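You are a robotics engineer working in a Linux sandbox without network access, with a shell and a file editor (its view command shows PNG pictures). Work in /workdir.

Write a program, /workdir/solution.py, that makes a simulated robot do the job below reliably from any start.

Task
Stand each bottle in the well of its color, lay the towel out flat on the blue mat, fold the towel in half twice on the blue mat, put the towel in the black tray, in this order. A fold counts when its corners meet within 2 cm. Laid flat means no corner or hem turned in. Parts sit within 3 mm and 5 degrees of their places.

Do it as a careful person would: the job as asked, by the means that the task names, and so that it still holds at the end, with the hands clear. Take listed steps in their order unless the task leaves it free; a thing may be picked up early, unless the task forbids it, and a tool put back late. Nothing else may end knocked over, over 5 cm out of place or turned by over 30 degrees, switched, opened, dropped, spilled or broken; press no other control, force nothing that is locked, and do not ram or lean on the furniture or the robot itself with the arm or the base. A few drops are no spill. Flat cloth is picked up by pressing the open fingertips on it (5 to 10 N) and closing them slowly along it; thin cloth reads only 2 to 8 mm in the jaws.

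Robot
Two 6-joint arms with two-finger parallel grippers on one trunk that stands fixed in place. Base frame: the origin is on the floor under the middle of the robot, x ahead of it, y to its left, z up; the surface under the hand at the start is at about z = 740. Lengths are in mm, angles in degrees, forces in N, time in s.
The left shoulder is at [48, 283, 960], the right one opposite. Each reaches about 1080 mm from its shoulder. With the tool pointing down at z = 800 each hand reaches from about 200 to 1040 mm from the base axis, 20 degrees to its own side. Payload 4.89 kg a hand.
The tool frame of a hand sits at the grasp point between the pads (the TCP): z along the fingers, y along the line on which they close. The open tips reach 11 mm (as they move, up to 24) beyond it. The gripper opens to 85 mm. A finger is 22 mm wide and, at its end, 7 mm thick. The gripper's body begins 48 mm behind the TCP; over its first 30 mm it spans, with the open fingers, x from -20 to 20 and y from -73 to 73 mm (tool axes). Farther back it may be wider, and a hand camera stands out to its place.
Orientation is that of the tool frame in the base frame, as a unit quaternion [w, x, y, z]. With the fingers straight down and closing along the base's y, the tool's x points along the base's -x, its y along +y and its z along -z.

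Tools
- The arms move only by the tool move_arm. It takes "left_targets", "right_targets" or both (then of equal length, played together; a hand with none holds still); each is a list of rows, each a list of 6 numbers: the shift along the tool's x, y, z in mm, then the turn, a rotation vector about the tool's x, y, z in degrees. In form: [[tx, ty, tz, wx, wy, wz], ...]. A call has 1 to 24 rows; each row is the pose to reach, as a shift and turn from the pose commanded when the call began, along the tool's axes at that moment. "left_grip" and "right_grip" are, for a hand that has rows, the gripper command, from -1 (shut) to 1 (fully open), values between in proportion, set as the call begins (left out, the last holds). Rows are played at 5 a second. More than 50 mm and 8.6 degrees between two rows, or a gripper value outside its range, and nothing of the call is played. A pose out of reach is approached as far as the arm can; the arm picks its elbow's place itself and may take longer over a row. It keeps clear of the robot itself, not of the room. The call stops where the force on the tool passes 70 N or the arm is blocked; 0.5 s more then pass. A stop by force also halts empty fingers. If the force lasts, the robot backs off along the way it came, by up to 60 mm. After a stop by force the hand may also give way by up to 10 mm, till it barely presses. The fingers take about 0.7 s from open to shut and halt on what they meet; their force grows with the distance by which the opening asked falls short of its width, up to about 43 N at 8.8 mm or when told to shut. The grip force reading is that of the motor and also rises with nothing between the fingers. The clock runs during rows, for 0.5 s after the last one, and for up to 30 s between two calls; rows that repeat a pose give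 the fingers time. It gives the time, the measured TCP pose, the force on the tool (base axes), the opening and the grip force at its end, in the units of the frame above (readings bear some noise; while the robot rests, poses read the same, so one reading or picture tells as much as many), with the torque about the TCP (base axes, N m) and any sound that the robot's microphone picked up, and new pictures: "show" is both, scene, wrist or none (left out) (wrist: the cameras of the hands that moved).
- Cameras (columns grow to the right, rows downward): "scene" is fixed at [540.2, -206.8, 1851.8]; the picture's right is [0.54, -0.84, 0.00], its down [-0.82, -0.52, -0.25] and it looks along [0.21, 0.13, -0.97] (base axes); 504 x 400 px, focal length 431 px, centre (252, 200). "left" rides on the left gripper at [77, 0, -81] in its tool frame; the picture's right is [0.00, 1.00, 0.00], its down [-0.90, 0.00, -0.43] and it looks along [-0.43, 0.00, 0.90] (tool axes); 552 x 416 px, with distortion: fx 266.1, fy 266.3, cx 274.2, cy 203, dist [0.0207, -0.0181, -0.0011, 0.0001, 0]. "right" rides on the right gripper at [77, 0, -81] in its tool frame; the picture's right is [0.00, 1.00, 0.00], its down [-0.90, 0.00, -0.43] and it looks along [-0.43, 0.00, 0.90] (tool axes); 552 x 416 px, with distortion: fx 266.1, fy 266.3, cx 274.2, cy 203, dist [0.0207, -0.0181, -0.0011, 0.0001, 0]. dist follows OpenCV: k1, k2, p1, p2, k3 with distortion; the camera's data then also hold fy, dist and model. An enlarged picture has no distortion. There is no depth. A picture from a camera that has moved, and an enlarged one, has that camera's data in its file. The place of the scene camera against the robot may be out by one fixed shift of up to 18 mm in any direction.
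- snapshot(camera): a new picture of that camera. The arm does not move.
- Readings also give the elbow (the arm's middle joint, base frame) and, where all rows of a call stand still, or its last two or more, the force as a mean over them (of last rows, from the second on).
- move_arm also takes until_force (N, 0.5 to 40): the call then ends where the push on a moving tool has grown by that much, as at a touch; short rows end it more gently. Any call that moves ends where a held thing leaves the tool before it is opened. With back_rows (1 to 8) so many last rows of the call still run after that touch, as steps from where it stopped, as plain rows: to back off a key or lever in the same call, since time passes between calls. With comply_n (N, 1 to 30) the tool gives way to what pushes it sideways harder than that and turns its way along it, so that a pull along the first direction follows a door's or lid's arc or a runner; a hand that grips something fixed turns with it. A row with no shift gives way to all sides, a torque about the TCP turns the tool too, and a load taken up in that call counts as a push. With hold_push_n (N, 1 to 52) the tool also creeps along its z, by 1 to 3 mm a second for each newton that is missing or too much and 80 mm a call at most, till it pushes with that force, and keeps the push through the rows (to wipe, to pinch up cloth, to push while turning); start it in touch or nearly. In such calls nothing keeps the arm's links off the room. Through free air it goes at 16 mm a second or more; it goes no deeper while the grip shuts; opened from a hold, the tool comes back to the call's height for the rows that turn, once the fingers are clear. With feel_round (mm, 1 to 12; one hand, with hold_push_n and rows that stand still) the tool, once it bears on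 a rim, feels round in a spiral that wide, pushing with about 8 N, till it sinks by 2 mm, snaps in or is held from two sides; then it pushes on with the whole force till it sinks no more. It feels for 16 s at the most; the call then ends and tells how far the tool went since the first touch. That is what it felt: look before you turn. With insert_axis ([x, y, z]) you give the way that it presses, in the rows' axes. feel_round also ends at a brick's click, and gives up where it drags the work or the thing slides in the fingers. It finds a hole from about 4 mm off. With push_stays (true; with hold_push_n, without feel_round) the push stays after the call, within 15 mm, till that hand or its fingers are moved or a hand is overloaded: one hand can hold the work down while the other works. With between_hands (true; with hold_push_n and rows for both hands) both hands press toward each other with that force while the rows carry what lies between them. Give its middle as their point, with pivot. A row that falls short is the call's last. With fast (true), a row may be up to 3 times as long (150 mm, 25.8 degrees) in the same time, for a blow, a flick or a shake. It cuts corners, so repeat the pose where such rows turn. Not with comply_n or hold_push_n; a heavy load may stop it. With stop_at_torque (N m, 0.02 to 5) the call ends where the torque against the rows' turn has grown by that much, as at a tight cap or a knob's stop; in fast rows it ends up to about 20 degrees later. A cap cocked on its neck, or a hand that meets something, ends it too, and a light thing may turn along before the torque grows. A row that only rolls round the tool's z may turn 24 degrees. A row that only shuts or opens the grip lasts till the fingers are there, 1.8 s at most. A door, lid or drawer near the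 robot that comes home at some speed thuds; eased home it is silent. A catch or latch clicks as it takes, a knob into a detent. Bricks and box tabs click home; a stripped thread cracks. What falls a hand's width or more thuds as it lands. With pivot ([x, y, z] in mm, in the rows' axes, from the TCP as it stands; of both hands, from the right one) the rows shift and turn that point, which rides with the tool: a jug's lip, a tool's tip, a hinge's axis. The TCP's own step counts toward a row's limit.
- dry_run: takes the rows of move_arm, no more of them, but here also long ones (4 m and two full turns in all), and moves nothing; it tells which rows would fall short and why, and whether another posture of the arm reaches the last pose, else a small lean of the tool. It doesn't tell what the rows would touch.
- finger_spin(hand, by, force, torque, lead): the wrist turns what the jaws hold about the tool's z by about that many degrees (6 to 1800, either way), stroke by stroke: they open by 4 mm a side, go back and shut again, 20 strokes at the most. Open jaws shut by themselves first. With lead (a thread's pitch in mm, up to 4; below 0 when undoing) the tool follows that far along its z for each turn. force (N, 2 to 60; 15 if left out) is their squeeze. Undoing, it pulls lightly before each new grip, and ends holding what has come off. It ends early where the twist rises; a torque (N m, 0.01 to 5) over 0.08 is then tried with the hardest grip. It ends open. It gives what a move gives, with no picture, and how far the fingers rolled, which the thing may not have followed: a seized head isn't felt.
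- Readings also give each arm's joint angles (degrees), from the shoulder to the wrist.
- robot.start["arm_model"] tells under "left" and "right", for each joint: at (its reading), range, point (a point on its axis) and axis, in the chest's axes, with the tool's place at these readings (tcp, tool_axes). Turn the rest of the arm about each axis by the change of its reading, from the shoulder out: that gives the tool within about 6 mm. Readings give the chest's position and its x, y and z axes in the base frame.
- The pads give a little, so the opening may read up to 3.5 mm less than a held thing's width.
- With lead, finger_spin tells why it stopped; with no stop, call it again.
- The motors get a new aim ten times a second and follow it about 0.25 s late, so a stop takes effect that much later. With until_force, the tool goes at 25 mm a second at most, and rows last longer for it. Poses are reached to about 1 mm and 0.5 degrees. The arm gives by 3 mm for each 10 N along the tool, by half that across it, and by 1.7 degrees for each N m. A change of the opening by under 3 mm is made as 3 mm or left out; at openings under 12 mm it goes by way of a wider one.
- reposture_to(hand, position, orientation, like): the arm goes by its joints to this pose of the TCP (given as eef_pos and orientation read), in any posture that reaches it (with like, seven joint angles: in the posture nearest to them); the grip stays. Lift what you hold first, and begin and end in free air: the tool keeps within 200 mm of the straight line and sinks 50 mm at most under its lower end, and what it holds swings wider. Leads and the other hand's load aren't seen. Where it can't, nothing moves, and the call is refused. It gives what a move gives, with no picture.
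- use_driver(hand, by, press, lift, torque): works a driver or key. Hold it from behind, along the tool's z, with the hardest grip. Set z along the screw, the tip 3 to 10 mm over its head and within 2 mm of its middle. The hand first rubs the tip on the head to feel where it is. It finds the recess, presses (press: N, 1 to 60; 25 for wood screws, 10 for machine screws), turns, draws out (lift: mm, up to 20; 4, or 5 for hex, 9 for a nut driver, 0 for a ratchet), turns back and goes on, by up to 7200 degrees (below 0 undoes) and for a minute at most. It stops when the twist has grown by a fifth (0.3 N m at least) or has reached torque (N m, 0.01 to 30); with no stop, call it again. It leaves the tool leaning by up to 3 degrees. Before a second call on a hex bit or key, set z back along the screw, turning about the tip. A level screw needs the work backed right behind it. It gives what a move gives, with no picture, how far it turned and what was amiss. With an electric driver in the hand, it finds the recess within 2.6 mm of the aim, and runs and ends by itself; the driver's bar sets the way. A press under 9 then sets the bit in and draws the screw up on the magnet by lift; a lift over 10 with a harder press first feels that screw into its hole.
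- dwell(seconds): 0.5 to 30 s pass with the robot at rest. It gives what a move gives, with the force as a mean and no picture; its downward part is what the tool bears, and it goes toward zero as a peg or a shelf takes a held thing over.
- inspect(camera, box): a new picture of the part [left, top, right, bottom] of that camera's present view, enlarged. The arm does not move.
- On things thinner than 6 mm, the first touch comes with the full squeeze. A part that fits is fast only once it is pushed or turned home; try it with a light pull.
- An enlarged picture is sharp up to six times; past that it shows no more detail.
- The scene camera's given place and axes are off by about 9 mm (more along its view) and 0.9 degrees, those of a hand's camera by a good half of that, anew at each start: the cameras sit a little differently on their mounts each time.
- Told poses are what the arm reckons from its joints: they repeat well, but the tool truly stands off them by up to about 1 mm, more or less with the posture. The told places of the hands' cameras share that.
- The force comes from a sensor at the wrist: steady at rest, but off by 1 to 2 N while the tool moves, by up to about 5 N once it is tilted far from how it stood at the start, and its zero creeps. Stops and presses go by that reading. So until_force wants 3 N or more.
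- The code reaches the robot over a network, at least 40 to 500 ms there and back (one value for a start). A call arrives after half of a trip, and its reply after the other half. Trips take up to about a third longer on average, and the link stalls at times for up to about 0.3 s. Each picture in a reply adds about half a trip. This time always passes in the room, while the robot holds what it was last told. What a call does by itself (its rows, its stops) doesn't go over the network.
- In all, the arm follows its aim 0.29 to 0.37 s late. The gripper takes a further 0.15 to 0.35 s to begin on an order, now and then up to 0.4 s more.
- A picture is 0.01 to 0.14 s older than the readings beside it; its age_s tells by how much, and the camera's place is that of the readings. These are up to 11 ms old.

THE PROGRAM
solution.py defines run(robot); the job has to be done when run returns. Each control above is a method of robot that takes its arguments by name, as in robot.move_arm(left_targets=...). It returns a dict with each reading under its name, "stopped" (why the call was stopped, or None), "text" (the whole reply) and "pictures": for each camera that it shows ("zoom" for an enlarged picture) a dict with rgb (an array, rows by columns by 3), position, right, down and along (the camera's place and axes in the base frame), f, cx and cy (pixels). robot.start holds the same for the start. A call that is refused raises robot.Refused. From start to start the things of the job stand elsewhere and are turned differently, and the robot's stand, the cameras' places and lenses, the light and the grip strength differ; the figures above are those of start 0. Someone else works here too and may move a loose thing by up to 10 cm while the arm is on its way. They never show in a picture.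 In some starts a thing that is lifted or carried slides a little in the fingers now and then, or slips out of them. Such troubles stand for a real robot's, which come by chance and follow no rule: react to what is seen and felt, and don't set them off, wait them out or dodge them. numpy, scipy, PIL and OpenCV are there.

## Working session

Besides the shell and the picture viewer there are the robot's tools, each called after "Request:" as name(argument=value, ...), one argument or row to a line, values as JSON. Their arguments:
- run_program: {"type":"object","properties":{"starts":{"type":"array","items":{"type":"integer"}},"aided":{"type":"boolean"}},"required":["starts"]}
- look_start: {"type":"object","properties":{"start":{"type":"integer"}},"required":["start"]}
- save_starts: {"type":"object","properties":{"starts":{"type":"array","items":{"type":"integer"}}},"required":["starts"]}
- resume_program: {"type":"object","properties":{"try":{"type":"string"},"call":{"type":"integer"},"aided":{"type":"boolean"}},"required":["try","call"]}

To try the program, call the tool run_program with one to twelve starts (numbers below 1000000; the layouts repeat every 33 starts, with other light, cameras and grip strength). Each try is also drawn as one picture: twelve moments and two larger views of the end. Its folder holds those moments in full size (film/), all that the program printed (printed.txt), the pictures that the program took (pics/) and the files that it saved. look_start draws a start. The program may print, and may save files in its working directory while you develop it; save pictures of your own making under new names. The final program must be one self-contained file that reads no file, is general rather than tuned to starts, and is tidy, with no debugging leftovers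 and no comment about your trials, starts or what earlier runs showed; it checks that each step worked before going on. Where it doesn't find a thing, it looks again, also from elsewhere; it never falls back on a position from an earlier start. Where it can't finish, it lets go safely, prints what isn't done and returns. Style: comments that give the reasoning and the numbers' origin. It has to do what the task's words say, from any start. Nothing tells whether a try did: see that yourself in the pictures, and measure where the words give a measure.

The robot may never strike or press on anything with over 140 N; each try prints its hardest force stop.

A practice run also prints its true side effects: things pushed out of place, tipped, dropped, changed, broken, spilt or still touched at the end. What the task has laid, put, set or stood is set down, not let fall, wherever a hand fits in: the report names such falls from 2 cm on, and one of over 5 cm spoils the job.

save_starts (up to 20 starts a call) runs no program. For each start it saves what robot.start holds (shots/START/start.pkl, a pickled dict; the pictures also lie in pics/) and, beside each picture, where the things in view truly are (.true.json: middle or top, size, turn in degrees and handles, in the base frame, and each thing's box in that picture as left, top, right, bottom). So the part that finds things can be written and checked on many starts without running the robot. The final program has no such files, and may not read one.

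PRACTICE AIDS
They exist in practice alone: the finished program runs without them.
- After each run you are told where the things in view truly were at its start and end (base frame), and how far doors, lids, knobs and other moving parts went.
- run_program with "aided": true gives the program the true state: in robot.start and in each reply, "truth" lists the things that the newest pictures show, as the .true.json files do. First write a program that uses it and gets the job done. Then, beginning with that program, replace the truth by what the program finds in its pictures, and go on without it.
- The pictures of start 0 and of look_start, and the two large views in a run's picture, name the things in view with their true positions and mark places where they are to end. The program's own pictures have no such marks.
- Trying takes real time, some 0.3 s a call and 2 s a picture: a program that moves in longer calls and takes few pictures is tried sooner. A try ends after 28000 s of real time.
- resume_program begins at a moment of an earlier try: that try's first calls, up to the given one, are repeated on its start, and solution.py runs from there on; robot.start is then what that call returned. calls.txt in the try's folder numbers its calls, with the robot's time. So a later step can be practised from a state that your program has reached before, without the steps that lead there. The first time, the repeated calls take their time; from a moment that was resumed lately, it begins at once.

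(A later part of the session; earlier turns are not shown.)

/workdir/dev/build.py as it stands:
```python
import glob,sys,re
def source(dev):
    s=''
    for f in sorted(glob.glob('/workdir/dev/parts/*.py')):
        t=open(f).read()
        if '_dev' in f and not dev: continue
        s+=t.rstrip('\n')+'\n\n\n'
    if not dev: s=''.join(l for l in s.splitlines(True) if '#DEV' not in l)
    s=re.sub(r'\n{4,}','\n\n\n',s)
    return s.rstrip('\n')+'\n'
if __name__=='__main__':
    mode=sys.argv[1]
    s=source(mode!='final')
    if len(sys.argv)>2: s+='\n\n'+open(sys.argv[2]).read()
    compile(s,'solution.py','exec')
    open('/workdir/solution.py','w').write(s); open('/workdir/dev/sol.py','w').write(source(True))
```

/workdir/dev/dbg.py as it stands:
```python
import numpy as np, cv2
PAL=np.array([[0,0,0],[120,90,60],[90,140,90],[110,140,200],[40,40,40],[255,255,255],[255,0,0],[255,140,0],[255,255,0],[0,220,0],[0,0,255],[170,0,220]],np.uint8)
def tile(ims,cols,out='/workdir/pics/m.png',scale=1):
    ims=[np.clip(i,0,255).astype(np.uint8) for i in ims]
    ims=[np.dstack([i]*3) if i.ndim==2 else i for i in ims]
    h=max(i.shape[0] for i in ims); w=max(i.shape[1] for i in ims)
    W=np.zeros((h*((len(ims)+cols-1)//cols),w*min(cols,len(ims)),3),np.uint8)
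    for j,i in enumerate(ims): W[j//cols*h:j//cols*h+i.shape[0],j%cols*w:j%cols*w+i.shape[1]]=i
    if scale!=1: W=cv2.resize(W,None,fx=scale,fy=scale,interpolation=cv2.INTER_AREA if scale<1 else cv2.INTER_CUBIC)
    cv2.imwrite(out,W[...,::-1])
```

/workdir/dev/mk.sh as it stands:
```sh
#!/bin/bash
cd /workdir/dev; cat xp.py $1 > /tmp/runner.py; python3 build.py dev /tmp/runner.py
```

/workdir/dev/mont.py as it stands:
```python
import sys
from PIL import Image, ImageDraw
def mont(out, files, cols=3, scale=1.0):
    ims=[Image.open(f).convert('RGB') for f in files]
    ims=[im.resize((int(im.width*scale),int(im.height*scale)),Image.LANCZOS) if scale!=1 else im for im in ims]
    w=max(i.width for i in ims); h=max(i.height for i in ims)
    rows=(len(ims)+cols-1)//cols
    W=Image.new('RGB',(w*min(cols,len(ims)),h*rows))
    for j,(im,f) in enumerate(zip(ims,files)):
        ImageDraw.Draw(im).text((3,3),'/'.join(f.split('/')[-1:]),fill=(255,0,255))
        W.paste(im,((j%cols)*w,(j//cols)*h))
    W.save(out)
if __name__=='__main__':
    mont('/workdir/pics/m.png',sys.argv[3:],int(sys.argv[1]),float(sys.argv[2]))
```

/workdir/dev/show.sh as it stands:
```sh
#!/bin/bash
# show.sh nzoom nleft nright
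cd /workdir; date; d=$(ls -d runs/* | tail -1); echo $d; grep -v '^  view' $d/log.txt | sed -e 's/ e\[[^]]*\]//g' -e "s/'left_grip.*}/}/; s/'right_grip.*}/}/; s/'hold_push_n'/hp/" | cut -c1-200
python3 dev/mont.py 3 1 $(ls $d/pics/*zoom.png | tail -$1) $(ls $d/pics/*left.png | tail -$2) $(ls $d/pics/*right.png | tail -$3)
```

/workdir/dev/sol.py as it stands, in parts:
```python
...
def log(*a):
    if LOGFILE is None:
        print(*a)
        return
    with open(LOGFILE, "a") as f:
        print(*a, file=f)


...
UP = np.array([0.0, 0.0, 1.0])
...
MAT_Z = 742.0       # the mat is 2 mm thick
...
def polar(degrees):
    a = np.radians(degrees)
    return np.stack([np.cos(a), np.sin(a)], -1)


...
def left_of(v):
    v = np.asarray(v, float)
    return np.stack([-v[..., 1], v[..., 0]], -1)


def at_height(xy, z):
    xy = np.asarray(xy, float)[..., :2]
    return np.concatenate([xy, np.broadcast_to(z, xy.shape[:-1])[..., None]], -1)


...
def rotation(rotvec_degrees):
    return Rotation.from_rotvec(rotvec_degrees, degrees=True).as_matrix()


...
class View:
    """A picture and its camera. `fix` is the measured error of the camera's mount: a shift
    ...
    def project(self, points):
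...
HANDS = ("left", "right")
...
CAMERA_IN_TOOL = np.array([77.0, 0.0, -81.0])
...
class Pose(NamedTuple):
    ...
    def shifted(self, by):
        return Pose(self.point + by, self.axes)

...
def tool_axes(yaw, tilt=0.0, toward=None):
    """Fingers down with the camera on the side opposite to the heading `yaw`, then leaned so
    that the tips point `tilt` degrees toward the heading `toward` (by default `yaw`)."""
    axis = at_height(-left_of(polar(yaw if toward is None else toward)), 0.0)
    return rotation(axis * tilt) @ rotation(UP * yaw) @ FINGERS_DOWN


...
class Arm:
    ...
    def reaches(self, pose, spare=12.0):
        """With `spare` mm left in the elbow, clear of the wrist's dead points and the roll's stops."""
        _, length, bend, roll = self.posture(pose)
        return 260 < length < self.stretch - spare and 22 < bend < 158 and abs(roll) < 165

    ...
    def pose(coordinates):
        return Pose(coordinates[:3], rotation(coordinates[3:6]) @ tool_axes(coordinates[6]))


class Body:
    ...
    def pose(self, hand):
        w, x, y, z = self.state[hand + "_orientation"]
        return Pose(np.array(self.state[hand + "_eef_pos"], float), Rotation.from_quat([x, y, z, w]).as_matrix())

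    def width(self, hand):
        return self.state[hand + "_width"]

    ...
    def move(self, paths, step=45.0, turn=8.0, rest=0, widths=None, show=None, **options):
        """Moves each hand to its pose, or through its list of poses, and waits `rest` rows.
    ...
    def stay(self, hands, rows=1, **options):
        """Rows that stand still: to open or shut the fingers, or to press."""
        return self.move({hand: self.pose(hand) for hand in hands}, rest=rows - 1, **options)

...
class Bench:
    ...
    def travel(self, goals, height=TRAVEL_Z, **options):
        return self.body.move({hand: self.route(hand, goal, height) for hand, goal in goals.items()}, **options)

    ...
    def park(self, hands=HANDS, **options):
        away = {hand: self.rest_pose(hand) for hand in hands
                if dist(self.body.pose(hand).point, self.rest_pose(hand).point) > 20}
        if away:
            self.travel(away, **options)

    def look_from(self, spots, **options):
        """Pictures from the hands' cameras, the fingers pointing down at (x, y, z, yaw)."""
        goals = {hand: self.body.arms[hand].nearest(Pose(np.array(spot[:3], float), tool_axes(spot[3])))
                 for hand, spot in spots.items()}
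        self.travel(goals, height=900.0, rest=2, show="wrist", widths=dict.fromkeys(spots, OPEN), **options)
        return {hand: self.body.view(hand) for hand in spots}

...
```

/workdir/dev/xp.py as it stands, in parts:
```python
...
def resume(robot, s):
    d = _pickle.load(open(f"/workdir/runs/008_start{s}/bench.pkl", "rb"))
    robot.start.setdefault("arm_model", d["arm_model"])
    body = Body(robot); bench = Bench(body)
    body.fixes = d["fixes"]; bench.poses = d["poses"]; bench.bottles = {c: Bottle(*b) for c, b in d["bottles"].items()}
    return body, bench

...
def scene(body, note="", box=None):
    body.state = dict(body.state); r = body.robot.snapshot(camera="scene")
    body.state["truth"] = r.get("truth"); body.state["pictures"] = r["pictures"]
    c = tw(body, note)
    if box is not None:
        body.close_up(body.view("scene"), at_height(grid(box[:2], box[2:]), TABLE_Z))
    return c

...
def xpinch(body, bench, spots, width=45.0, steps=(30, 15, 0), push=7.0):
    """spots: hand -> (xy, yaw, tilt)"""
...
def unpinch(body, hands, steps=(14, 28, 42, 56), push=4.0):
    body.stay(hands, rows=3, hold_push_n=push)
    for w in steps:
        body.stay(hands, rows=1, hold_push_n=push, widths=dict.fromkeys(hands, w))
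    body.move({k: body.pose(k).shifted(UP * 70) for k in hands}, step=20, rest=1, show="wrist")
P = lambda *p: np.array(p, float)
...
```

Request:
resume_program(
  try="013_start0",
  call=128,
  aided=true,
)

```text
start 0: the program ran to its end; ended at 392 s after 26 calls; force stops 0; side effects: none; picture: runs/014_start0/film.png
truly, at the start (base frame, mm): color wheel caddy middle [679.0, -420.0, 758.0], turned 174.0 degrees; white squeeze bottle middle [763.0, 25.0, 798.0], turned 161.0 degrees; red squeeze bottle middle [891.0, -103.0, 798.0], turned -124.0 degrees; orange squeeze bottle middle [690.0, -121.0, 798.0], turned 110.0 degrees; yellow squeeze bottle middle [929.0, 96.0, 798.0], turned 71.0 degrees; green squeeze bottle middle [799.0, 85.0, 798.0], turned 108.0 degrees; blue squeeze bottle middle [785.0, -202.0, 798.0], turned -51.0 degrees; purple squeeze bottle middle [769.0, -78.0, 798.0], turned 33.0 degrees; towel middle [829.0, 377.0, 761.0], its own corners [[791.0, 335.0, 741.0], [929.0, 346.0, 754.0], [869.0, 404.0, 753.0], [686.0, 426.0, 741.0]], 27% lying open; blue mat top [815.0, -15.0, 742.0], turned -90.0 degrees; linen tray top [910.0, -429.0, 744.0], turned -101.0 degrees
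truly, at the end (base frame, mm): color wheel caddy middle [679.0, -420.0, 758.0], turned 174.0 degrees; white squeeze bottle middle [680.0, -420.0, 804.0], turned 161.0 degrees; red squeeze bottle middle [647.0, -464.0, 804.0], turned -64.0 degrees; orange squeeze bottle middle [624.0, -414.0, 804.0], turned 115.0 degrees; yellow squeeze bottle middle [657.0, -370.0, 804.0], turned -28.0 degrees; green squeeze bottle middle [712.0, -376.0, 804.0], turned 88.0 degrees; blue squeeze bottle middle [734.0, -425.0, 804.0], turned -52.0 degrees; purple squeeze bottle middle [702.0, -470.0, 804.0], turned -12.0 degrees; towel middle [784.0, -95.0, 754.0], its own corners [[636.0, -130.0, 743.0], [932.0, -124.0, 743.0], [930.0, -7.0, 743.0], [638.0, -47.0, 743.0]], 32% lying open; blue mat top [815.0, -15.0, 742.0], turned -90.0 degrees; linen tray top [910.0, -429.0, 744.0], turned -101.0 degrees
```

```bash
/workdir/dev/show.sh 4 1 1
```

```text
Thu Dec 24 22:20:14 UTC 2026
runs/014_start0
TRUTH start [[663, -224, 743], [935, -202, 743], [929, 167, 743], [651, 170, 743]] 0.87 767.0
  [347.1s/81] L[909.7 149.  792. ] F[-0.1  0.5 -0.1] w0.0 R[ 918.2 -184.2  794.5] F[0.4 0.4 0.2] w0.0 {} 
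  [348.5s/83] L[911.3 148.8 771.2] F[-0.2 -0.1 -0.1] w0.0 R[ 917.  -183.9  771.4] F[-0.3  0.3  0.1] w0.0  
  [350.1s/89] L[911.2 149.  766.9] F[-0.7  0.6  1.5] w0.0 R[ 917.  -184.   767.8] F[-0.4  0.   2.7] w0.0 {hp: 4.0} 
  [352.5s/98] L[935.1 169.1 767. ] F[-3.2 -3.   3.9] w0.0 R[ 941.2 -204.8  767.9] F[-2.5  2.3  4. ] w0.0 {hp: 4.0} 
  [353.9s/101] L[936.4 171.2 814.1] F[-0.5  0.2 -0.6] w0.0 R[ 942.  -206.3  815.2] F[-0.1 -0.1 -0.4] w0.0  
  [358.8s/107] L[ 470.2  519.7 1001.3] F[ 0.2  0.3 -0.2] w0.0 R[ 469.1 -519.8  999.2] F[0.5 0.5 0. ] w0.0  
TRUTH wiped [[662, -222, 744], [954, -215, 743], [946, 179, 743], [652, 169, 743]] 0.98 751.0
  [365.3s/114] L[925.7 -18.7 800.6] F[-0.6 -0.5  0.4] w44.7 R[661.9 -26.7 802.8] F[ 1.2 -1.1 -1.8] w44.7 {} 
  [366.7s/115] L[926.3 -18.5 767.7] F[-0.4  0.2  0.1] w44.7 R[662.2 -26.5 767.6] F[ 1.4 -0.9 -1.6] w44.7  
  [368.5s/121] L[927.2 -18.7 767.3] F[-1.9 -0.3  3.9] w44.7 R[662.6 -26.1 766.7] F[-4.  -1.9  6.9] w45.2 {hp: 7.0} 
  [370.8s/126] L[928.2 -15.9 768.5] F[-2.9  5.   7.5] w29.9 R[662.9 -26.1 768.2] F[-2.6 -4.4  6.4] w29.9 {hp: 7.0, } 
  [372.9s/132] L[928.1 -16.3 768.8] F[-0.9  2.8  7.6] w15.1 R[663.2 -24.9 768.7] F[-1.9 -0.9  7.9] w14.8 {hp: 7.0, } 
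  [375.5s/142] L[928.3 -16.4 768.4] F[-1.6  4.1  7.5] w2.3 R[664.  -25.4 769.4] F[ 1.3 -0.9  8.4] w2.3 {hp: 7.0, } 
  [378.4s/151] L[928.  -63.3 922.2] F[-0.7  0.8 -0.3] w2.3 R[664.6 -86.4 941. ] F[ 1.3 -1.2 -2.4] w2.3  
TRUTH lifted [[643, -128, 744], [941, -127, 743], [934, -5, 743], [643, -45, 744]] 0.28 933.0
  [380.5s/158] L[926.5 -65.7 923.6] F[-0.8  0.  -0.9] w2.3 R[663.9 -93.3 940. ] F[ 1.1 -1.  -2.1] w2.3  
TRUTH down [[643, -127, 743], [941, -127, 743], [934, -5, 743], [642, -49, 743]] 0.27 932.0
  [383.0s/166] L[926.5 -65.7 923.5] F[-0.7 -0.3 -0.8] w25.2 R[663.9 -93.4 940.1] F[ 1.4 -1.4 -1.8] w25.2 {} 
  [385.3s/169] L[925.3 -39.8 993. ] F[-0.6 -0.7 -0.3] w25.2 R[ 664.1  -67.9 1010.3] F[ 1.5 -1.4 -2. ] w25.2  
  [391.2s/173] L[ 469.5  517.8 1001.7] F[-0.1 -0.4  0. ] w25.2 R[ 468.6 -519.6  997.8] F[-0.2  0.4  0. ] w25.2  
TRUTH released [[636, -130, 743], [932, -124, 743], [930, -7, 743], [638, -47, 743]] 0.32 797.0
```

View /workdir/pics/m.png

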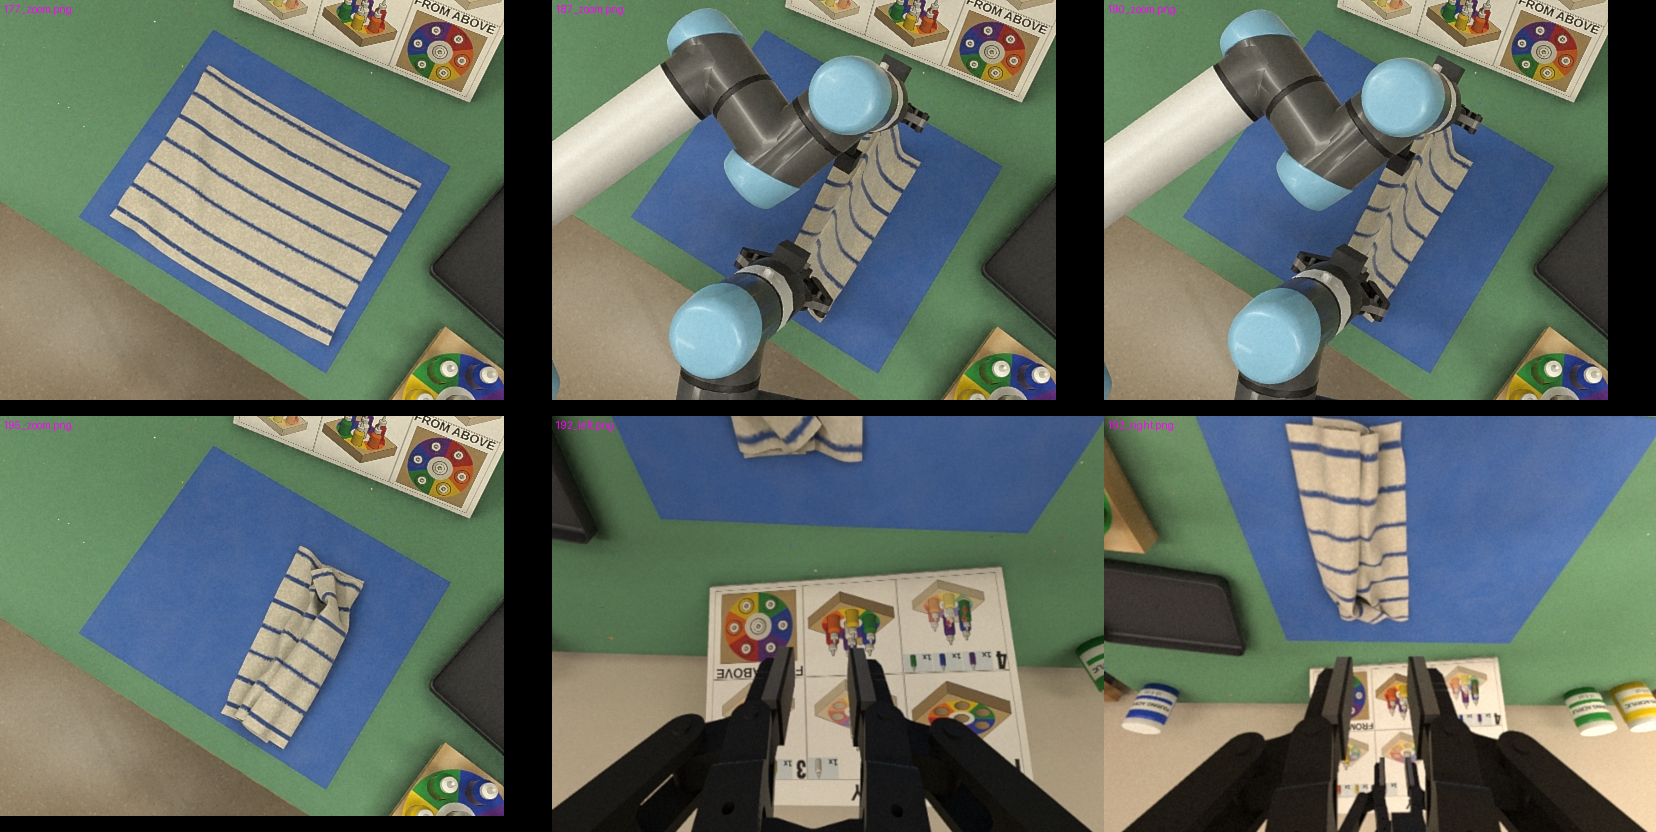

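```bash
cd /workdir; sed -n 136,147p runs/014_start0/calls.txt | tr '\n' ';'; cat > dev/r1.py <<'E'
def hinged(p, shift, deg, toward):
    axis = at_height(-left_of(polar(toward)), 0.0)
    R_ = rotation(axis * deg)
    tip = p.point + 20 * p.axes[:, 2]
    return Pose(tip + shift + R_ @ (p.point - tip), R_ @ p.axes)

def run(robot):
    body, bench = resume(robot, 0)
    L, R = body.arms["left"], body.arms["right"]
    mx, my, _ = bench.poses["mat"]
    box = [600, 1020, my - 260, my + 300]
    p = {k: body.pose(k) for k in HANDS}
    hg = {"left": 25, "right": 0}
    up = {k: [hinged(p[k], P(0, 0, 100), hg[k] / 2, -90), hinged(p[k], P(0, -40, 215), hg[k], -90)] for k in HANDS}
    log([body.arms[k].reaches(q) for k in HANDS for q in up[k]])
    body.move(up, step=25, rest=3)
    scene(body, "lifted", box)
    body.move({k: [hinged(p[k], s, hg[k], -90) for s in (P(0, -25, 175), P(0, 70, 80), P(0, 160, 10))] for k in HANDS}, step=20, rest=2)
    scene(body, "down", box)
    body.stay(HANDS, widths=dict.fromkeys(HANDS, 25))
    body.move({k: body.pose(k).shifted(P(0, 25, 70)) for k in HANDS}, step=20, rest=1, show="wrist")
    bench.park(rest=2)
    c, mid = scene(body, "released", box)
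    bench.look_from({"left": (mx - 20, my + 60, 980, 0)})
E
dev/mk.sh r1.py
```

```text
136 359.1 s snapshot;137 359.6 s inspect;138 365.3 s move_arm;139 366.7 s move_arm;140 368.5 s move_arm;141 370.8 s move_arm;142 372.9 s move_arm;143 375.5 s move_arm;144 378.4 s move_arm;145 378.7 s snapshot;146 379.2 s inspect;147 380.5 s move_arm;
```

Request:
resume_program(
  try="014_start0",
  call=143,
  aided=true,
)

```text
start 0: the program ran to its end; ended at 402 s after 12 calls; force stops 0; side effects: none; picture: runs/015_start0/film.png
truly, at the start (base frame, mm): color wheel caddy middle [679.0, -420.0, 758.0], turned 174.0 degrees; white squeeze bottle middle [763.0, 25.0, 798.0], turned 161.0 degrees; red squeeze bottle middle [891.0, -103.0, 798.0], turned -124.0 degrees; orange squeeze bottle middle [690.0, -121.0, 798.0], turned 110.0 degrees; yellow squeeze bottle middle [929.0, 96.0, 798.0], turned 71.0 degrees; green squeeze bottle middle [799.0, 85.0, 798.0], turned 108.0 degrees; blue squeeze bottle middle [785.0, -202.0, 798.0], turned -51.0 degrees; purple squeeze bottle middle [769.0, -78.0, 798.0], turned 33.0 degrees; towel middle [829.0, 377.0, 761.0], its own corners [[791.0, 335.0, 741.0], [929.0, 346.0, 754.0], [869.0, 404.0, 753.0], [686.0, 426.0, 741.0]], 27% lying open; blue mat top [815.0, -15.0, 742.0], turned -90.0 degrees; linen tray top [910.0, -429.0, 744.0], turned -101.0 degrees
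truly, at the end (base frame, mm): color wheel caddy middle [679.0, -420.0, 758.0], turned 174.0 degrees; white squeeze bottle middle [680.0, -420.0, 804.0], turned 161.0 degrees; red squeeze bottle middle [647.0, -464.0, 804.0], turned -64.0 degrees; orange squeeze bottle middle [624.0, -414.0, 804.0], turned 115.0 degrees; yellow squeeze bottle middle [657.0, -370.0, 804.0], turned -28.0 degrees; green squeeze bottle middle [712.0, -376.0, 804.0], turned 88.0 degrees; blue squeeze bottle middle [734.0, -425.0, 804.0], turned -52.0 degrees; purple squeeze bottle middle [702.0, -470.0, 804.0], turned -12.0 degrees; towel middle [799.0, 53.0, 744.0], its own corners [[650.0, -39.0, 745.0], [947.0, -42.0, 747.0], [949.0, -41.0, 746.0], [653.0, -38.0, 744.0]], 51% lying open; blue mat top [815.0, -15.0, 742.0], turned -90.0 degrees; linen tray top [910.0, -429.0, 744.0], turned -101.0 degrees; leaflet middle [1180.0, 8.0, 873.0], turned -82.0 degrees
```

```bash
/workdir/dev/show.sh 3 2 1
```

```text
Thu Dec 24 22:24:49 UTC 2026
runs/015_start0
[np.True_, np.True_, np.True_, np.True_]
  [379.4s/103] L[929.7 -49.8 977.1] F[-1.2  1.1 -0.1] w2.3 R[664.8 -65.9 979.3] F[ 1.5 -1.3 -2.2] w2.3  
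TRUTH lifted [[653, -74, 776], [947, -77, 777], [951, -61, 771], [656, -68, 774]] 0.07 972.0
  [384.9s/129] L[928.5 151.3 777.4] F[-0.7  0.5  0.3] w2.3 R[663.1 134.9 780.1] F[ 1.2 -1.8 -1.3] w2.3  
TRUTH down [[649, -39, 745], [947, -42, 747], [949, -41, 746], [653, -38, 743]] 0.48 772.0
  [387.6s/141] L[928.5 151.3 777.4] F[0.1 0.9 0.2] w25.2 R[663.1 134.8 780. ] F[ 1.3 -1.2 -1.8] w25.2 {} 
  [389.8s/149] L[928.4 176.1 847. ] F[-0.1  1.1  0.4] w25.2 R[663.3 159.7 850. ] F[ 1.2 -1.6 -2.1] w25.2  
  [395.7s/153] L[470.5 521.6 998.5] F[ 0.3 -0.4 -0.3] w25.2 R[ 468.4 -519.1 1000.6] F[-0.1  0.5 -0.3] w25.2  
TRUTH released [[650, -39, 745], [947, -42, 747], [949, -41, 746], [653, -38, 744]] 0.51 754.0
  [401.8s/160] L[793.9  46.3 979.3] F[-0.2 -0.3 -0.4] w85.3 {} 
```

View /workdir/pics/m.png

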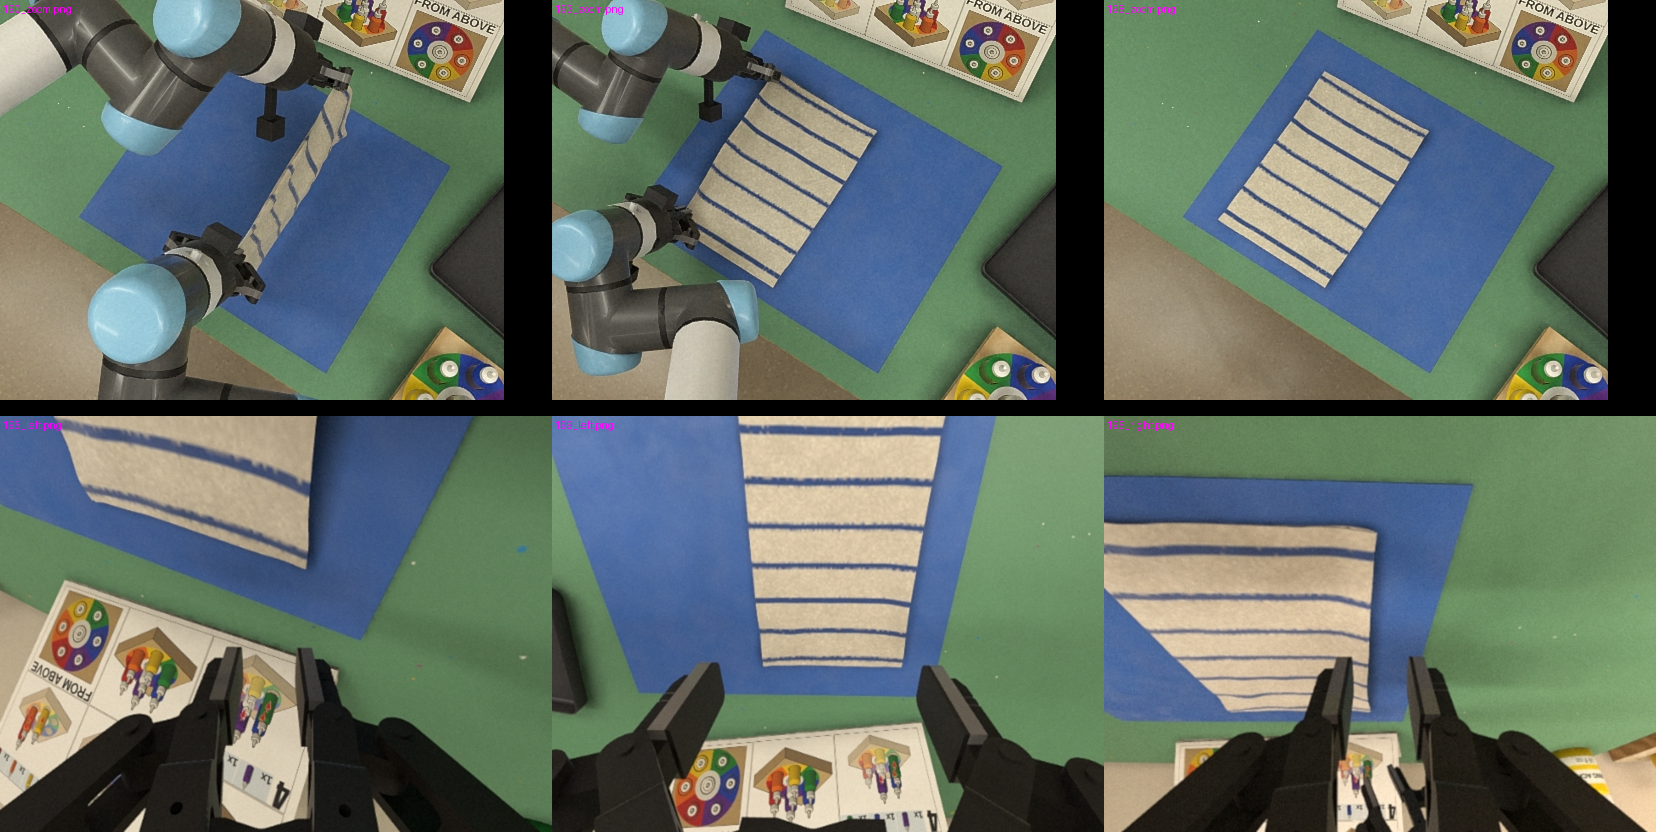

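```bash
cd /workdir; tail -4 runs/015_start0/calls.txt | tr '\n' ';'; cat >> dev/xp.py <<'E'
def hinged(p, shift, deg, toward):
    axis = at_height(-left_of(polar(toward)), 0.0)
    R_ = rotation(axis * deg)
    tip = p.point + 20 * p.axes[:, 2]
    return Pose(tip + shift + R_ @ (p.point - tip), R_ @ p.axes)
E
cat > dev/r1.py <<'E'
def run(robot):
    body, bench = resume(robot, 0)
    L, R = body.arms["left"], body.arms["right"]
    mx, my, _ = bench.poses["mat"]
    box = [600, 1020, my - 260, my + 300]
    x = 799.7
    xpinch(body, bench, {"left": (P(x, 158 - 18), -90, 15), "right": (P(x, -40 + 18), 90, 15)}, width=45, steps=(30, 15, 0))
    p = {k: body.pose(k) for k in HANDS}
    body.move({k: [hinged(p[k], P(0, 0, 100), 0, 0), hinged(p[k], P(50, -60, 170), 10, 0)] for k in HANDS}, step=25, rest=3)
    scene(body, "lifted", box)
    body.move({k: [hinged(p[k], s, 10, 0) for s in (P(40, -60, 130), P(-30, -60, 60), P(-100, -60, 10))] for k in HANDS}, step=20, rest=2)
    body.stay(HANDS, widths=dict.fromkeys(HANDS, 25))
    body.move({k: body.pose(k).shifted(P(-25, 0, 70)) for k in HANDS}, step=20, rest=1, show="wrist")
    bench.park(rest=2)
    c, mid = scene(body, "released", box)
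    bench.look_from({"right": (770, my, 930, 0)})
E
dev/mk.sh r1.py
```

```text
152 395.7 s move_arm;153 396.0 s snapshot;154 396.4 s inspect;155 401.8 s move_arm;
```

Request:
resume_program(
  try="015_start0",
  call=152,
  aided=true,
)

```text
start 0: the program ran to its end; ended at 440 s after 16 calls; force stops 0; side effects: none; picture: runs/016_start0/film.png
truly, at the start (base frame, mm): color wheel caddy middle [679.0, -420.0, 758.0], turned 174.0 degrees; white squeeze bottle middle [763.0, 25.0, 798.0], turned 161.0 degrees; red squeeze bottle middle [891.0, -103.0, 798.0], turned -124.0 degrees; orange squeeze bottle middle [690.0, -121.0, 798.0], turned 110.0 degrees; yellow squeeze bottle middle [929.0, 96.0, 798.0], turned 71.0 degrees; green squeeze bottle middle [799.0, 85.0, 798.0], turned 108.0 degrees; blue squeeze bottle middle [785.0, -202.0, 798.0], turned -51.0 degrees; purple squeeze bottle middle [769.0, -78.0, 798.0], turned 33.0 degrees; towel middle [829.0, 377.0, 761.0], its own corners [[791.0, 335.0, 741.0], [929.0, 346.0, 754.0], [869.0, 404.0, 753.0], [686.0, 426.0, 741.0]], 27% lying open; blue mat top [815.0, -15.0, 742.0], turned -90.0 degrees; linen tray top [910.0, -429.0, 744.0], turned -101.0 degrees
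truly, at the end (base frame, mm): color wheel caddy middle [679.0, -420.0, 758.0], turned 174.0 degrees; white squeeze bottle middle [680.0, -420.0, 804.0], turned 161.0 degrees; red squeeze bottle middle [647.0, -464.0, 804.0], turned -64.0 degrees; orange squeeze bottle middle [624.0, -414.0, 804.0], turned 115.0 degrees; yellow squeeze bottle middle [657.0, -370.0, 804.0], turned -28.0 degrees; green squeeze bottle middle [712.0, -376.0, 804.0], turned 88.0 degrees; blue squeeze bottle middle [734.0, -425.0, 804.0], turned -52.0 degrees; purple squeeze bottle middle [702.0, -470.0, 804.0], turned -12.0 degrees; towel middle [776.0, 19.0, 755.0], its own corners [[828.0, -91.0, 743.0], [829.0, -100.0, 743.0], [892.0, -19.0, 746.0], [761.0, 9.0, 743.0]], 29% lying open; blue mat top [815.0, -15.0, 742.0], turned -90.0 degrees; linen tray top [910.0, -429.0, 744.0], turned -101.0 degrees; leaflet middle [1180.0, 8.0, 873.0], turned -82.0 degrees
```

```bash
/workdir/dev/show.sh 2 2 2; tail -3 /workdir/runs/016_start0/calls.txt
```

```text
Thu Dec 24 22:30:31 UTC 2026
runs/016_start0
  [400.7s/85] L[800.  146.6 804.1] F[0.  1.1 0.6] w45.2 R[801.3 -29.  803.3] F[0.2 0.7 0.1] w45.2 {} 
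  [402.0s/89] L[800.  146.  768.7] F[-0.4  0.7  0.1] w45.2 R[799.2 -28.2 769. ] F[0.  0.6 1.3] w45.2  
  [403.8s/100] L[800.  144.9 766.4] F[0.4 2.3 6.4] w45.5 R[799.3 -28.  768.4] F[-0.4 -1.6  6.4] w45.5 {hp: 7.0} 
  [405.9s/111] L[799.7 144.8 768.3] F[-1.9  1.6  8. ] w30.4 R[799.4 -26.9 769. ] F[-1.   0.   7.4] w30.4 {hp: 7.0, } 
  [407.9s/121] L[800.5 144.7 768.9] F[0.3 1.2 7.3] w14.5 R[799.5 -27.  770.1] F[-1.7  0.4  8.2] w14.5 {hp: 7.0, } 
  [413.9s/159] L[800.3 144.6 768.7] F[-1.4  1.   8.1] w3.5 R[799.1 -26.9 770. ] F[-1.   0.5  7.4] w2.3 {hp: 7.0, } 
  [417.8s/187] L[846.5  84.9 935.1] F[-0.2  1.1 -0.2] w2.3 R[845.5 -86.3 936.1] F[ 0.1  0.6 -1.4] w2.3  
TRUTH lifted [[830, -98, 782], [866, -98, 784], [917, -32, 750], [760, 10, 745]] 0.17 928.0
  [422.6s/220] L[697.8  84.3 780.1] F[2.6 1.2 3.3] w2.3 R[696.  -86.9 779.1] F[ 0.6  0.3 -0.7] w2.3  
  [425.3s/233] L[698.   84.  780.6] F[0.1 1.7 0.5] w25.2 R[696.1 -86.9 779.1] F[ 0.7  0.4 -0.7] w25.2 {} 
  [427.5s/242] L[672.7  84.8 848.4] F[-0.1  0.9  0.1] w25.2 R[671.  -86.7 849. ] F[ 0.5 -0.1 -1. ] w25.2  
  [433.0s/248] L[ 470.7  519.6 1001.9] F[-0.2 -1.  -0.8] w25.2 R[ 470.  -520.6  999.8] F[0.2 0.3 0.1] w25.2  
TRUTH released [[828, -91, 743], [829, -100, 743], [892, -19, 746], [761, 9, 743]] 0.29 783.0
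  [439.4s/258] R[771.5 -16.  928.3] F[-0.9  0.2  0.4] w85.3 {} 
166 433.3 s snapshot
167 433.7 s inspect
168 439.4 s move_arm
```

View /workdir/pics/m.png

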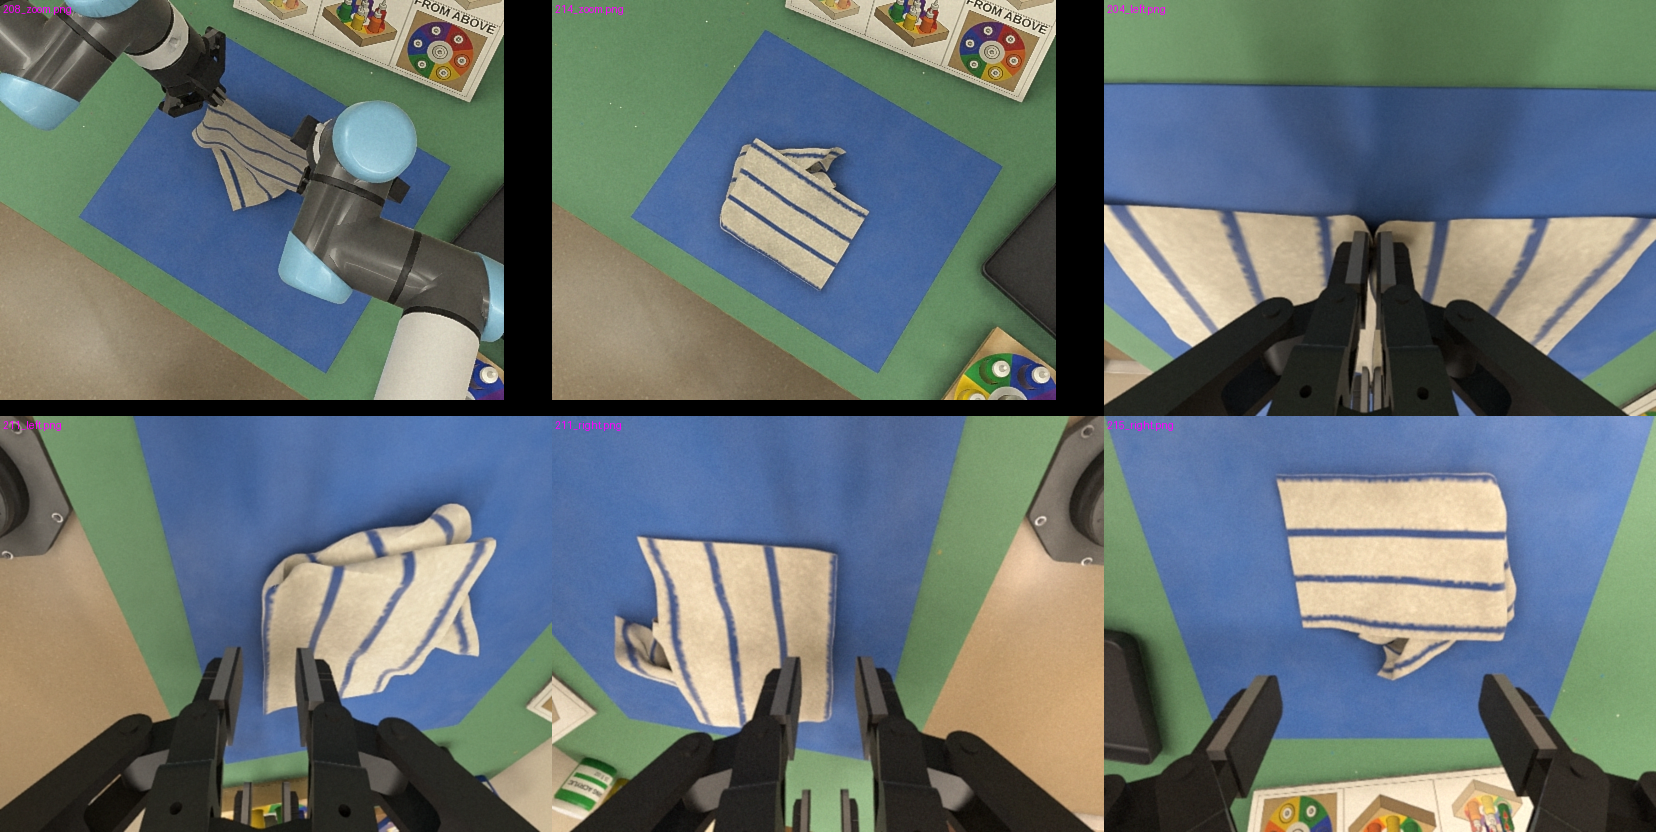

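```bash
cd /workdir; cat > dev/r1.py <<'E'
def run(robot):
    body, bench = resume(robot, 0)
    mx, my, _ = bench.poses["mat"]
    box = [600, 1020, my - 260, my + 300]
    def peek(note):
        log(note, body.width("right"))
        p = body.pose("right")
        body.move({"right": p.shifted(UP * 25)}, step=15, rest=1, show="wrist")
        log(note, body.width("right"))
        body.move({"right": p.shifted(UP * 3)}, step=15)
        unpinch(body, ["right"], steps=(15, 30, 45))
    xpinch(body, bench, {"right": (P(700, -39 + 3), 90, 0)}, width=45, steps=(30, 15, 0), push=12.0)
    peek("A overhang, flat, 12 N")
    # local drag
    x = 800
    down = Pose(P(x, -40 + 22, MAT_Z + 24.5), tool_axes(90, 0))
    bench.travel({"right": down.shifted(UP * 5)}, height=810.0, widths={"right": 45})
    body.stay(["right"], rows=3, hold_push_n=4.0)
    body.move({"right": body.pose("right").shifted(P(0, 14, 0))}, step=5, hold_push_n=4.0)
    body.move({"right": body.pose("right").shifted(P(0, -15, 40))}, step=20, rest=1, show="wrist")
    scene(body, "dragged")
    xpinch(body, bench, {"right": (P(x, -40 + 12), 90, 12)}, width=45, steps=(30, 15, 0))
    peek("B exposed strip")
E
dev/mk.sh r1.py
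```

```text
(no output)
```

Request:
resume_program(
  try="015_start0",
  call=152,
  aided=true,
)

```text
start 0: the program ran to its end; ended at 462 s after 31 calls; force stops 0; side effects: none; picture: runs/017_start0/film.png
truly, at the start (base frame, mm): color wheel caddy middle [679.0, -420.0, 758.0], turned 174.0 degrees; white squeeze bottle middle [763.0, 25.0, 798.0], turned 161.0 degrees; red squeeze bottle middle [891.0, -103.0, 798.0], turned -124.0 degrees; orange squeeze bottle middle [690.0, -121.0, 798.0], turned 110.0 degrees; yellow squeeze bottle middle [929.0, 96.0, 798.0], turned 71.0 degrees; green squeeze bottle middle [799.0, 85.0, 798.0], turned 108.0 degrees; blue squeeze bottle middle [785.0, -202.0, 798.0], turned -51.0 degrees; purple squeeze bottle middle [769.0, -78.0, 798.0], turned 33.0 degrees; towel middle [829.0, 377.0, 761.0], its own corners [[791.0, 335.0, 741.0], [929.0, 346.0, 754.0], [869.0, 404.0, 753.0], [686.0, 426.0, 741.0]], 27% lying open; blue mat top [815.0, -15.0, 742.0], turned -90.0 degrees; linen tray top [910.0, -429.0, 744.0], turned -101.0 degrees
truly, at the end (base frame, mm): color wheel caddy middle [679.0, -420.0, 758.0], turned 174.0 degrees; white squeeze bottle middle [680.0, -420.0, 804.0], turned 161.0 degrees; red squeeze bottle middle [647.0, -464.0, 804.0], turned -64.0 degrees; orange squeeze bottle middle [624.0, -414.0, 804.0], turned 115.0 degrees; yellow squeeze bottle middle [657.0, -370.0, 804.0], turned -28.0 degrees; green squeeze bottle middle [712.0, -376.0, 804.0], turned 88.0 degrees; blue squeeze bottle middle [734.0, -425.0, 804.0], turned -52.0 degrees; purple squeeze bottle middle [702.0, -470.0, 804.0], turned -12.0 degrees; towel middle [791.0, 50.0, 746.0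], its own corners [[650.0, -40.0, 745.0], [897.0, -59.0, 757.0], [944.0, -43.0, 747.0], [653.0, -38.0, 744.0]], 50% lying open; blue mat top [815.0, -15.0, 742.0], turned -90.0 degrees; linen tray top [910.0, -429.0, 744.0], turned -101.0 degrees; leaflet middle [1180.0, 8.0, 873.0], turned -82.0 degrees; black tray middle [910.0, -429.0, 752.0], turned -101.0 degrees
```

```bash
/workdir/dev/show.sh 0 0 9 | grep -v '^  \['; python3 /workdir/dev/mont.py 3 0.9 $(ls /workdir/runs/017_start0/pics/*right.png | tail -9)
```

```text
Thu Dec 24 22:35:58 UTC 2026
runs/017_start0
A overhang, flat, 12 N 2.9
A overhang, flat, 12 N 2.9
TRUTH dragged [[651, -40, 745], [916, -59, 743], [949, -41, 747], [653, -38, 744]] 0.51 762.0
B exposed strip 7.5
B exposed strip 2.0ls: cannot access 'runs/017_start0/pics/*zoom.png': No such file or directory
ls: cannot access 'runs/017_start0/pics/*left.png': No such file or directory
```

View /workdir/pics/m.png

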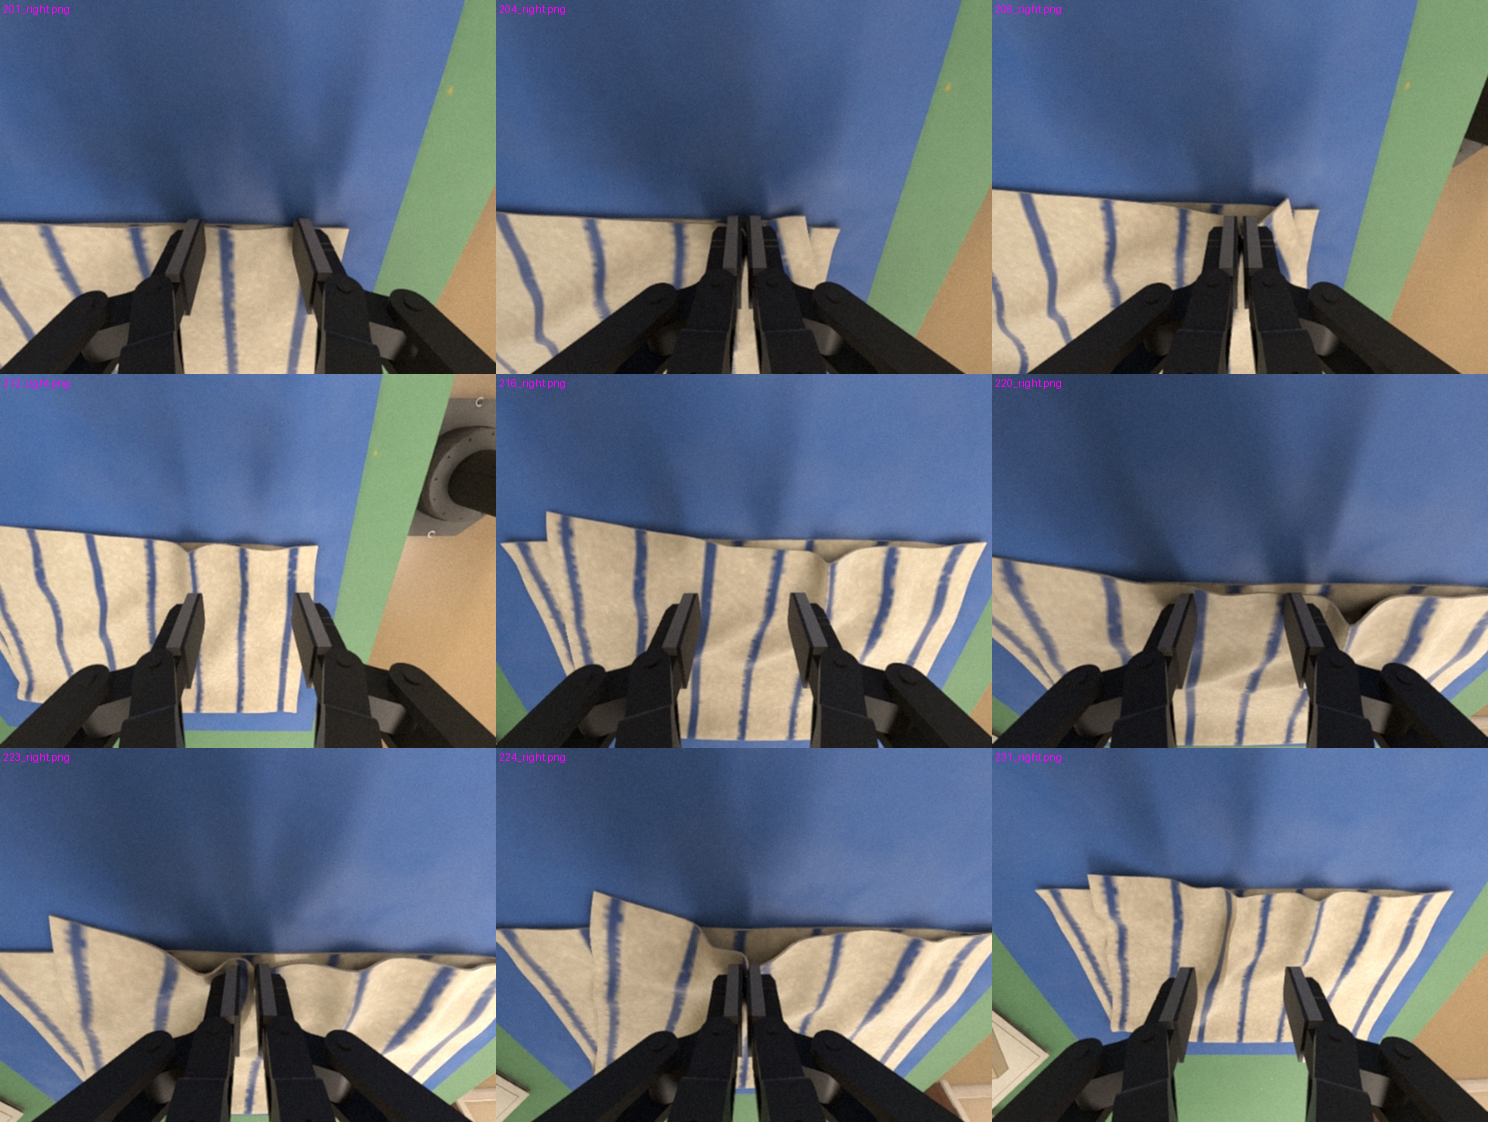

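```bash
cd /workdir/dev; grep -E "^\s+\[" ../runs/017_start0/log.txt | sed -n 13,24p | cut -c1-150; cat > /tmp/f.py <<'E'
import sys,json; sys.path.insert(0,'/workdir/dev')
import build,pickle; exec(build.source(True))
from dbg import tile
fx=pickle.load(open('/workdir/runs/008_start0/bench.pkl','rb'))['fixes']
ims=[]
for n,w in (('201',45),('220',45),('216',45)):
    j=json.load(open(f'/workdir/runs/017_start0/pics/{n}_right.json')); j['rgb']=cv2.imread(f'/workdir/runs/017_start0/pics/{n}_right.png')[...,::-1]
    v=View('right',j,fx['right'])
    A=v.told_axes; 
    camR=np.array([[0,1,0],[-.9026,0,-.4305],[-.4305,0,.9026]]).T
    T=A@camR.T; tcp=v.told_position-T@CAMERA_IN_TOOL
    print(tcp)
    im=cv2.resize(j['rgb'][200:360,180:380].copy(),None,fx=3,fy=3,interpolation=cv2.INTER_CUBIC)
    def dot(p,c):
        u=(v.project(p)-[180,200]+.5)*3-.5; cv2.circle(im,tuple(int(round(a)) for a in u),2,c,-1)
    for x in (-11,0,11):
        for y in (-w/2,w/2):
            for z in (22.5,11,0): dot(tcp+T@[x,y,z],(255,0,0))
    for x in range(650,900,10): dot(np.array([x,-39.5,744]),(0,255,0))
    ims.append(im)
tile(ims,3)
E
python3 /tmp/f.py
```

```text
  [426.4s/102] R[702.8 -35.4 836.1] e[-0.2 -0.1 -1. ] F[-0.2  0.4 -0.1] w45.5  
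  [428.7s/104] R[800.2 -18.2 771.9] e[ 0.2 -0.2  0.4] F[-0.4  0.3  0.3] w45.5 {'right_grip': 0.06} 
  [430.3s/107] R[800.1 -17.8 767.7] e[-0.1  0.4 -4.2] F[0.  0.7 0.7] w45.5 {'hold_push_n': 4.0} 
  [432.1s/113] R[800.3  -4.2 766.1] e[ 0.2 -0.4 -1.6] F[-0.7 -1.8  4. ] w45.5 {'hold_push_n': 4.0} 
  [434.1s/117] R[800.  -19.5 804.7] e[-0.3 -0.3 -1.4] F[-0.2  0.7 -0.2] w45.5  
  [437.1s/120] R[799.8 -32.  804. ] e[-0.2  0.7 -0. ] F[-0.2  0.7  0.2] w45.5 {'right_grip': 0.06} 
  [438.5s/121] R[800.6 -32.9 769.4] e[ 0.6 -0.2  0.4] F[-0.5  0.7  0.5] w45.5  
  [440.2s/127] R[800.3 -32.5 767.4] e[-0.3  0.4 -2. ] F[-0.8 -1.5  7.5] w46.1 {'hold_push_n': 7.0} 
  [442.0s/132] R[801.9 -32.4 769.5] e[1.6 0.1 2.1] F[ 2.2 -0.8  7.9] w30.4 {'hold_push_n': 7.0, 'right_grip': -0.29} 
  [443.6s/137] R[802.6 -32.4 770.1] e[0.7 0.  0.6] F[ 4.2 -0.5  7.9] w14.5 {'hold_push_n': 7.0, 'right_grip': -0.65} 
  [449.5s/157] R[801.5 -32.  770.7] e[-1.1  0.4  0.6] F[ 1.  -0.2  7. ] w7.5 {'hold_push_n': 7.0, 'right_grip': -1.0} 
  [451.9s/165] R[800.  -32.  791.6] e[-1.5  0.  -4.1] F[-0.1  0.9 -0.4] w2.0  
[700.3 -36.3 767.7]
[800.2 -32.3 769.3]
[799.5 -19.6 806.4]
```

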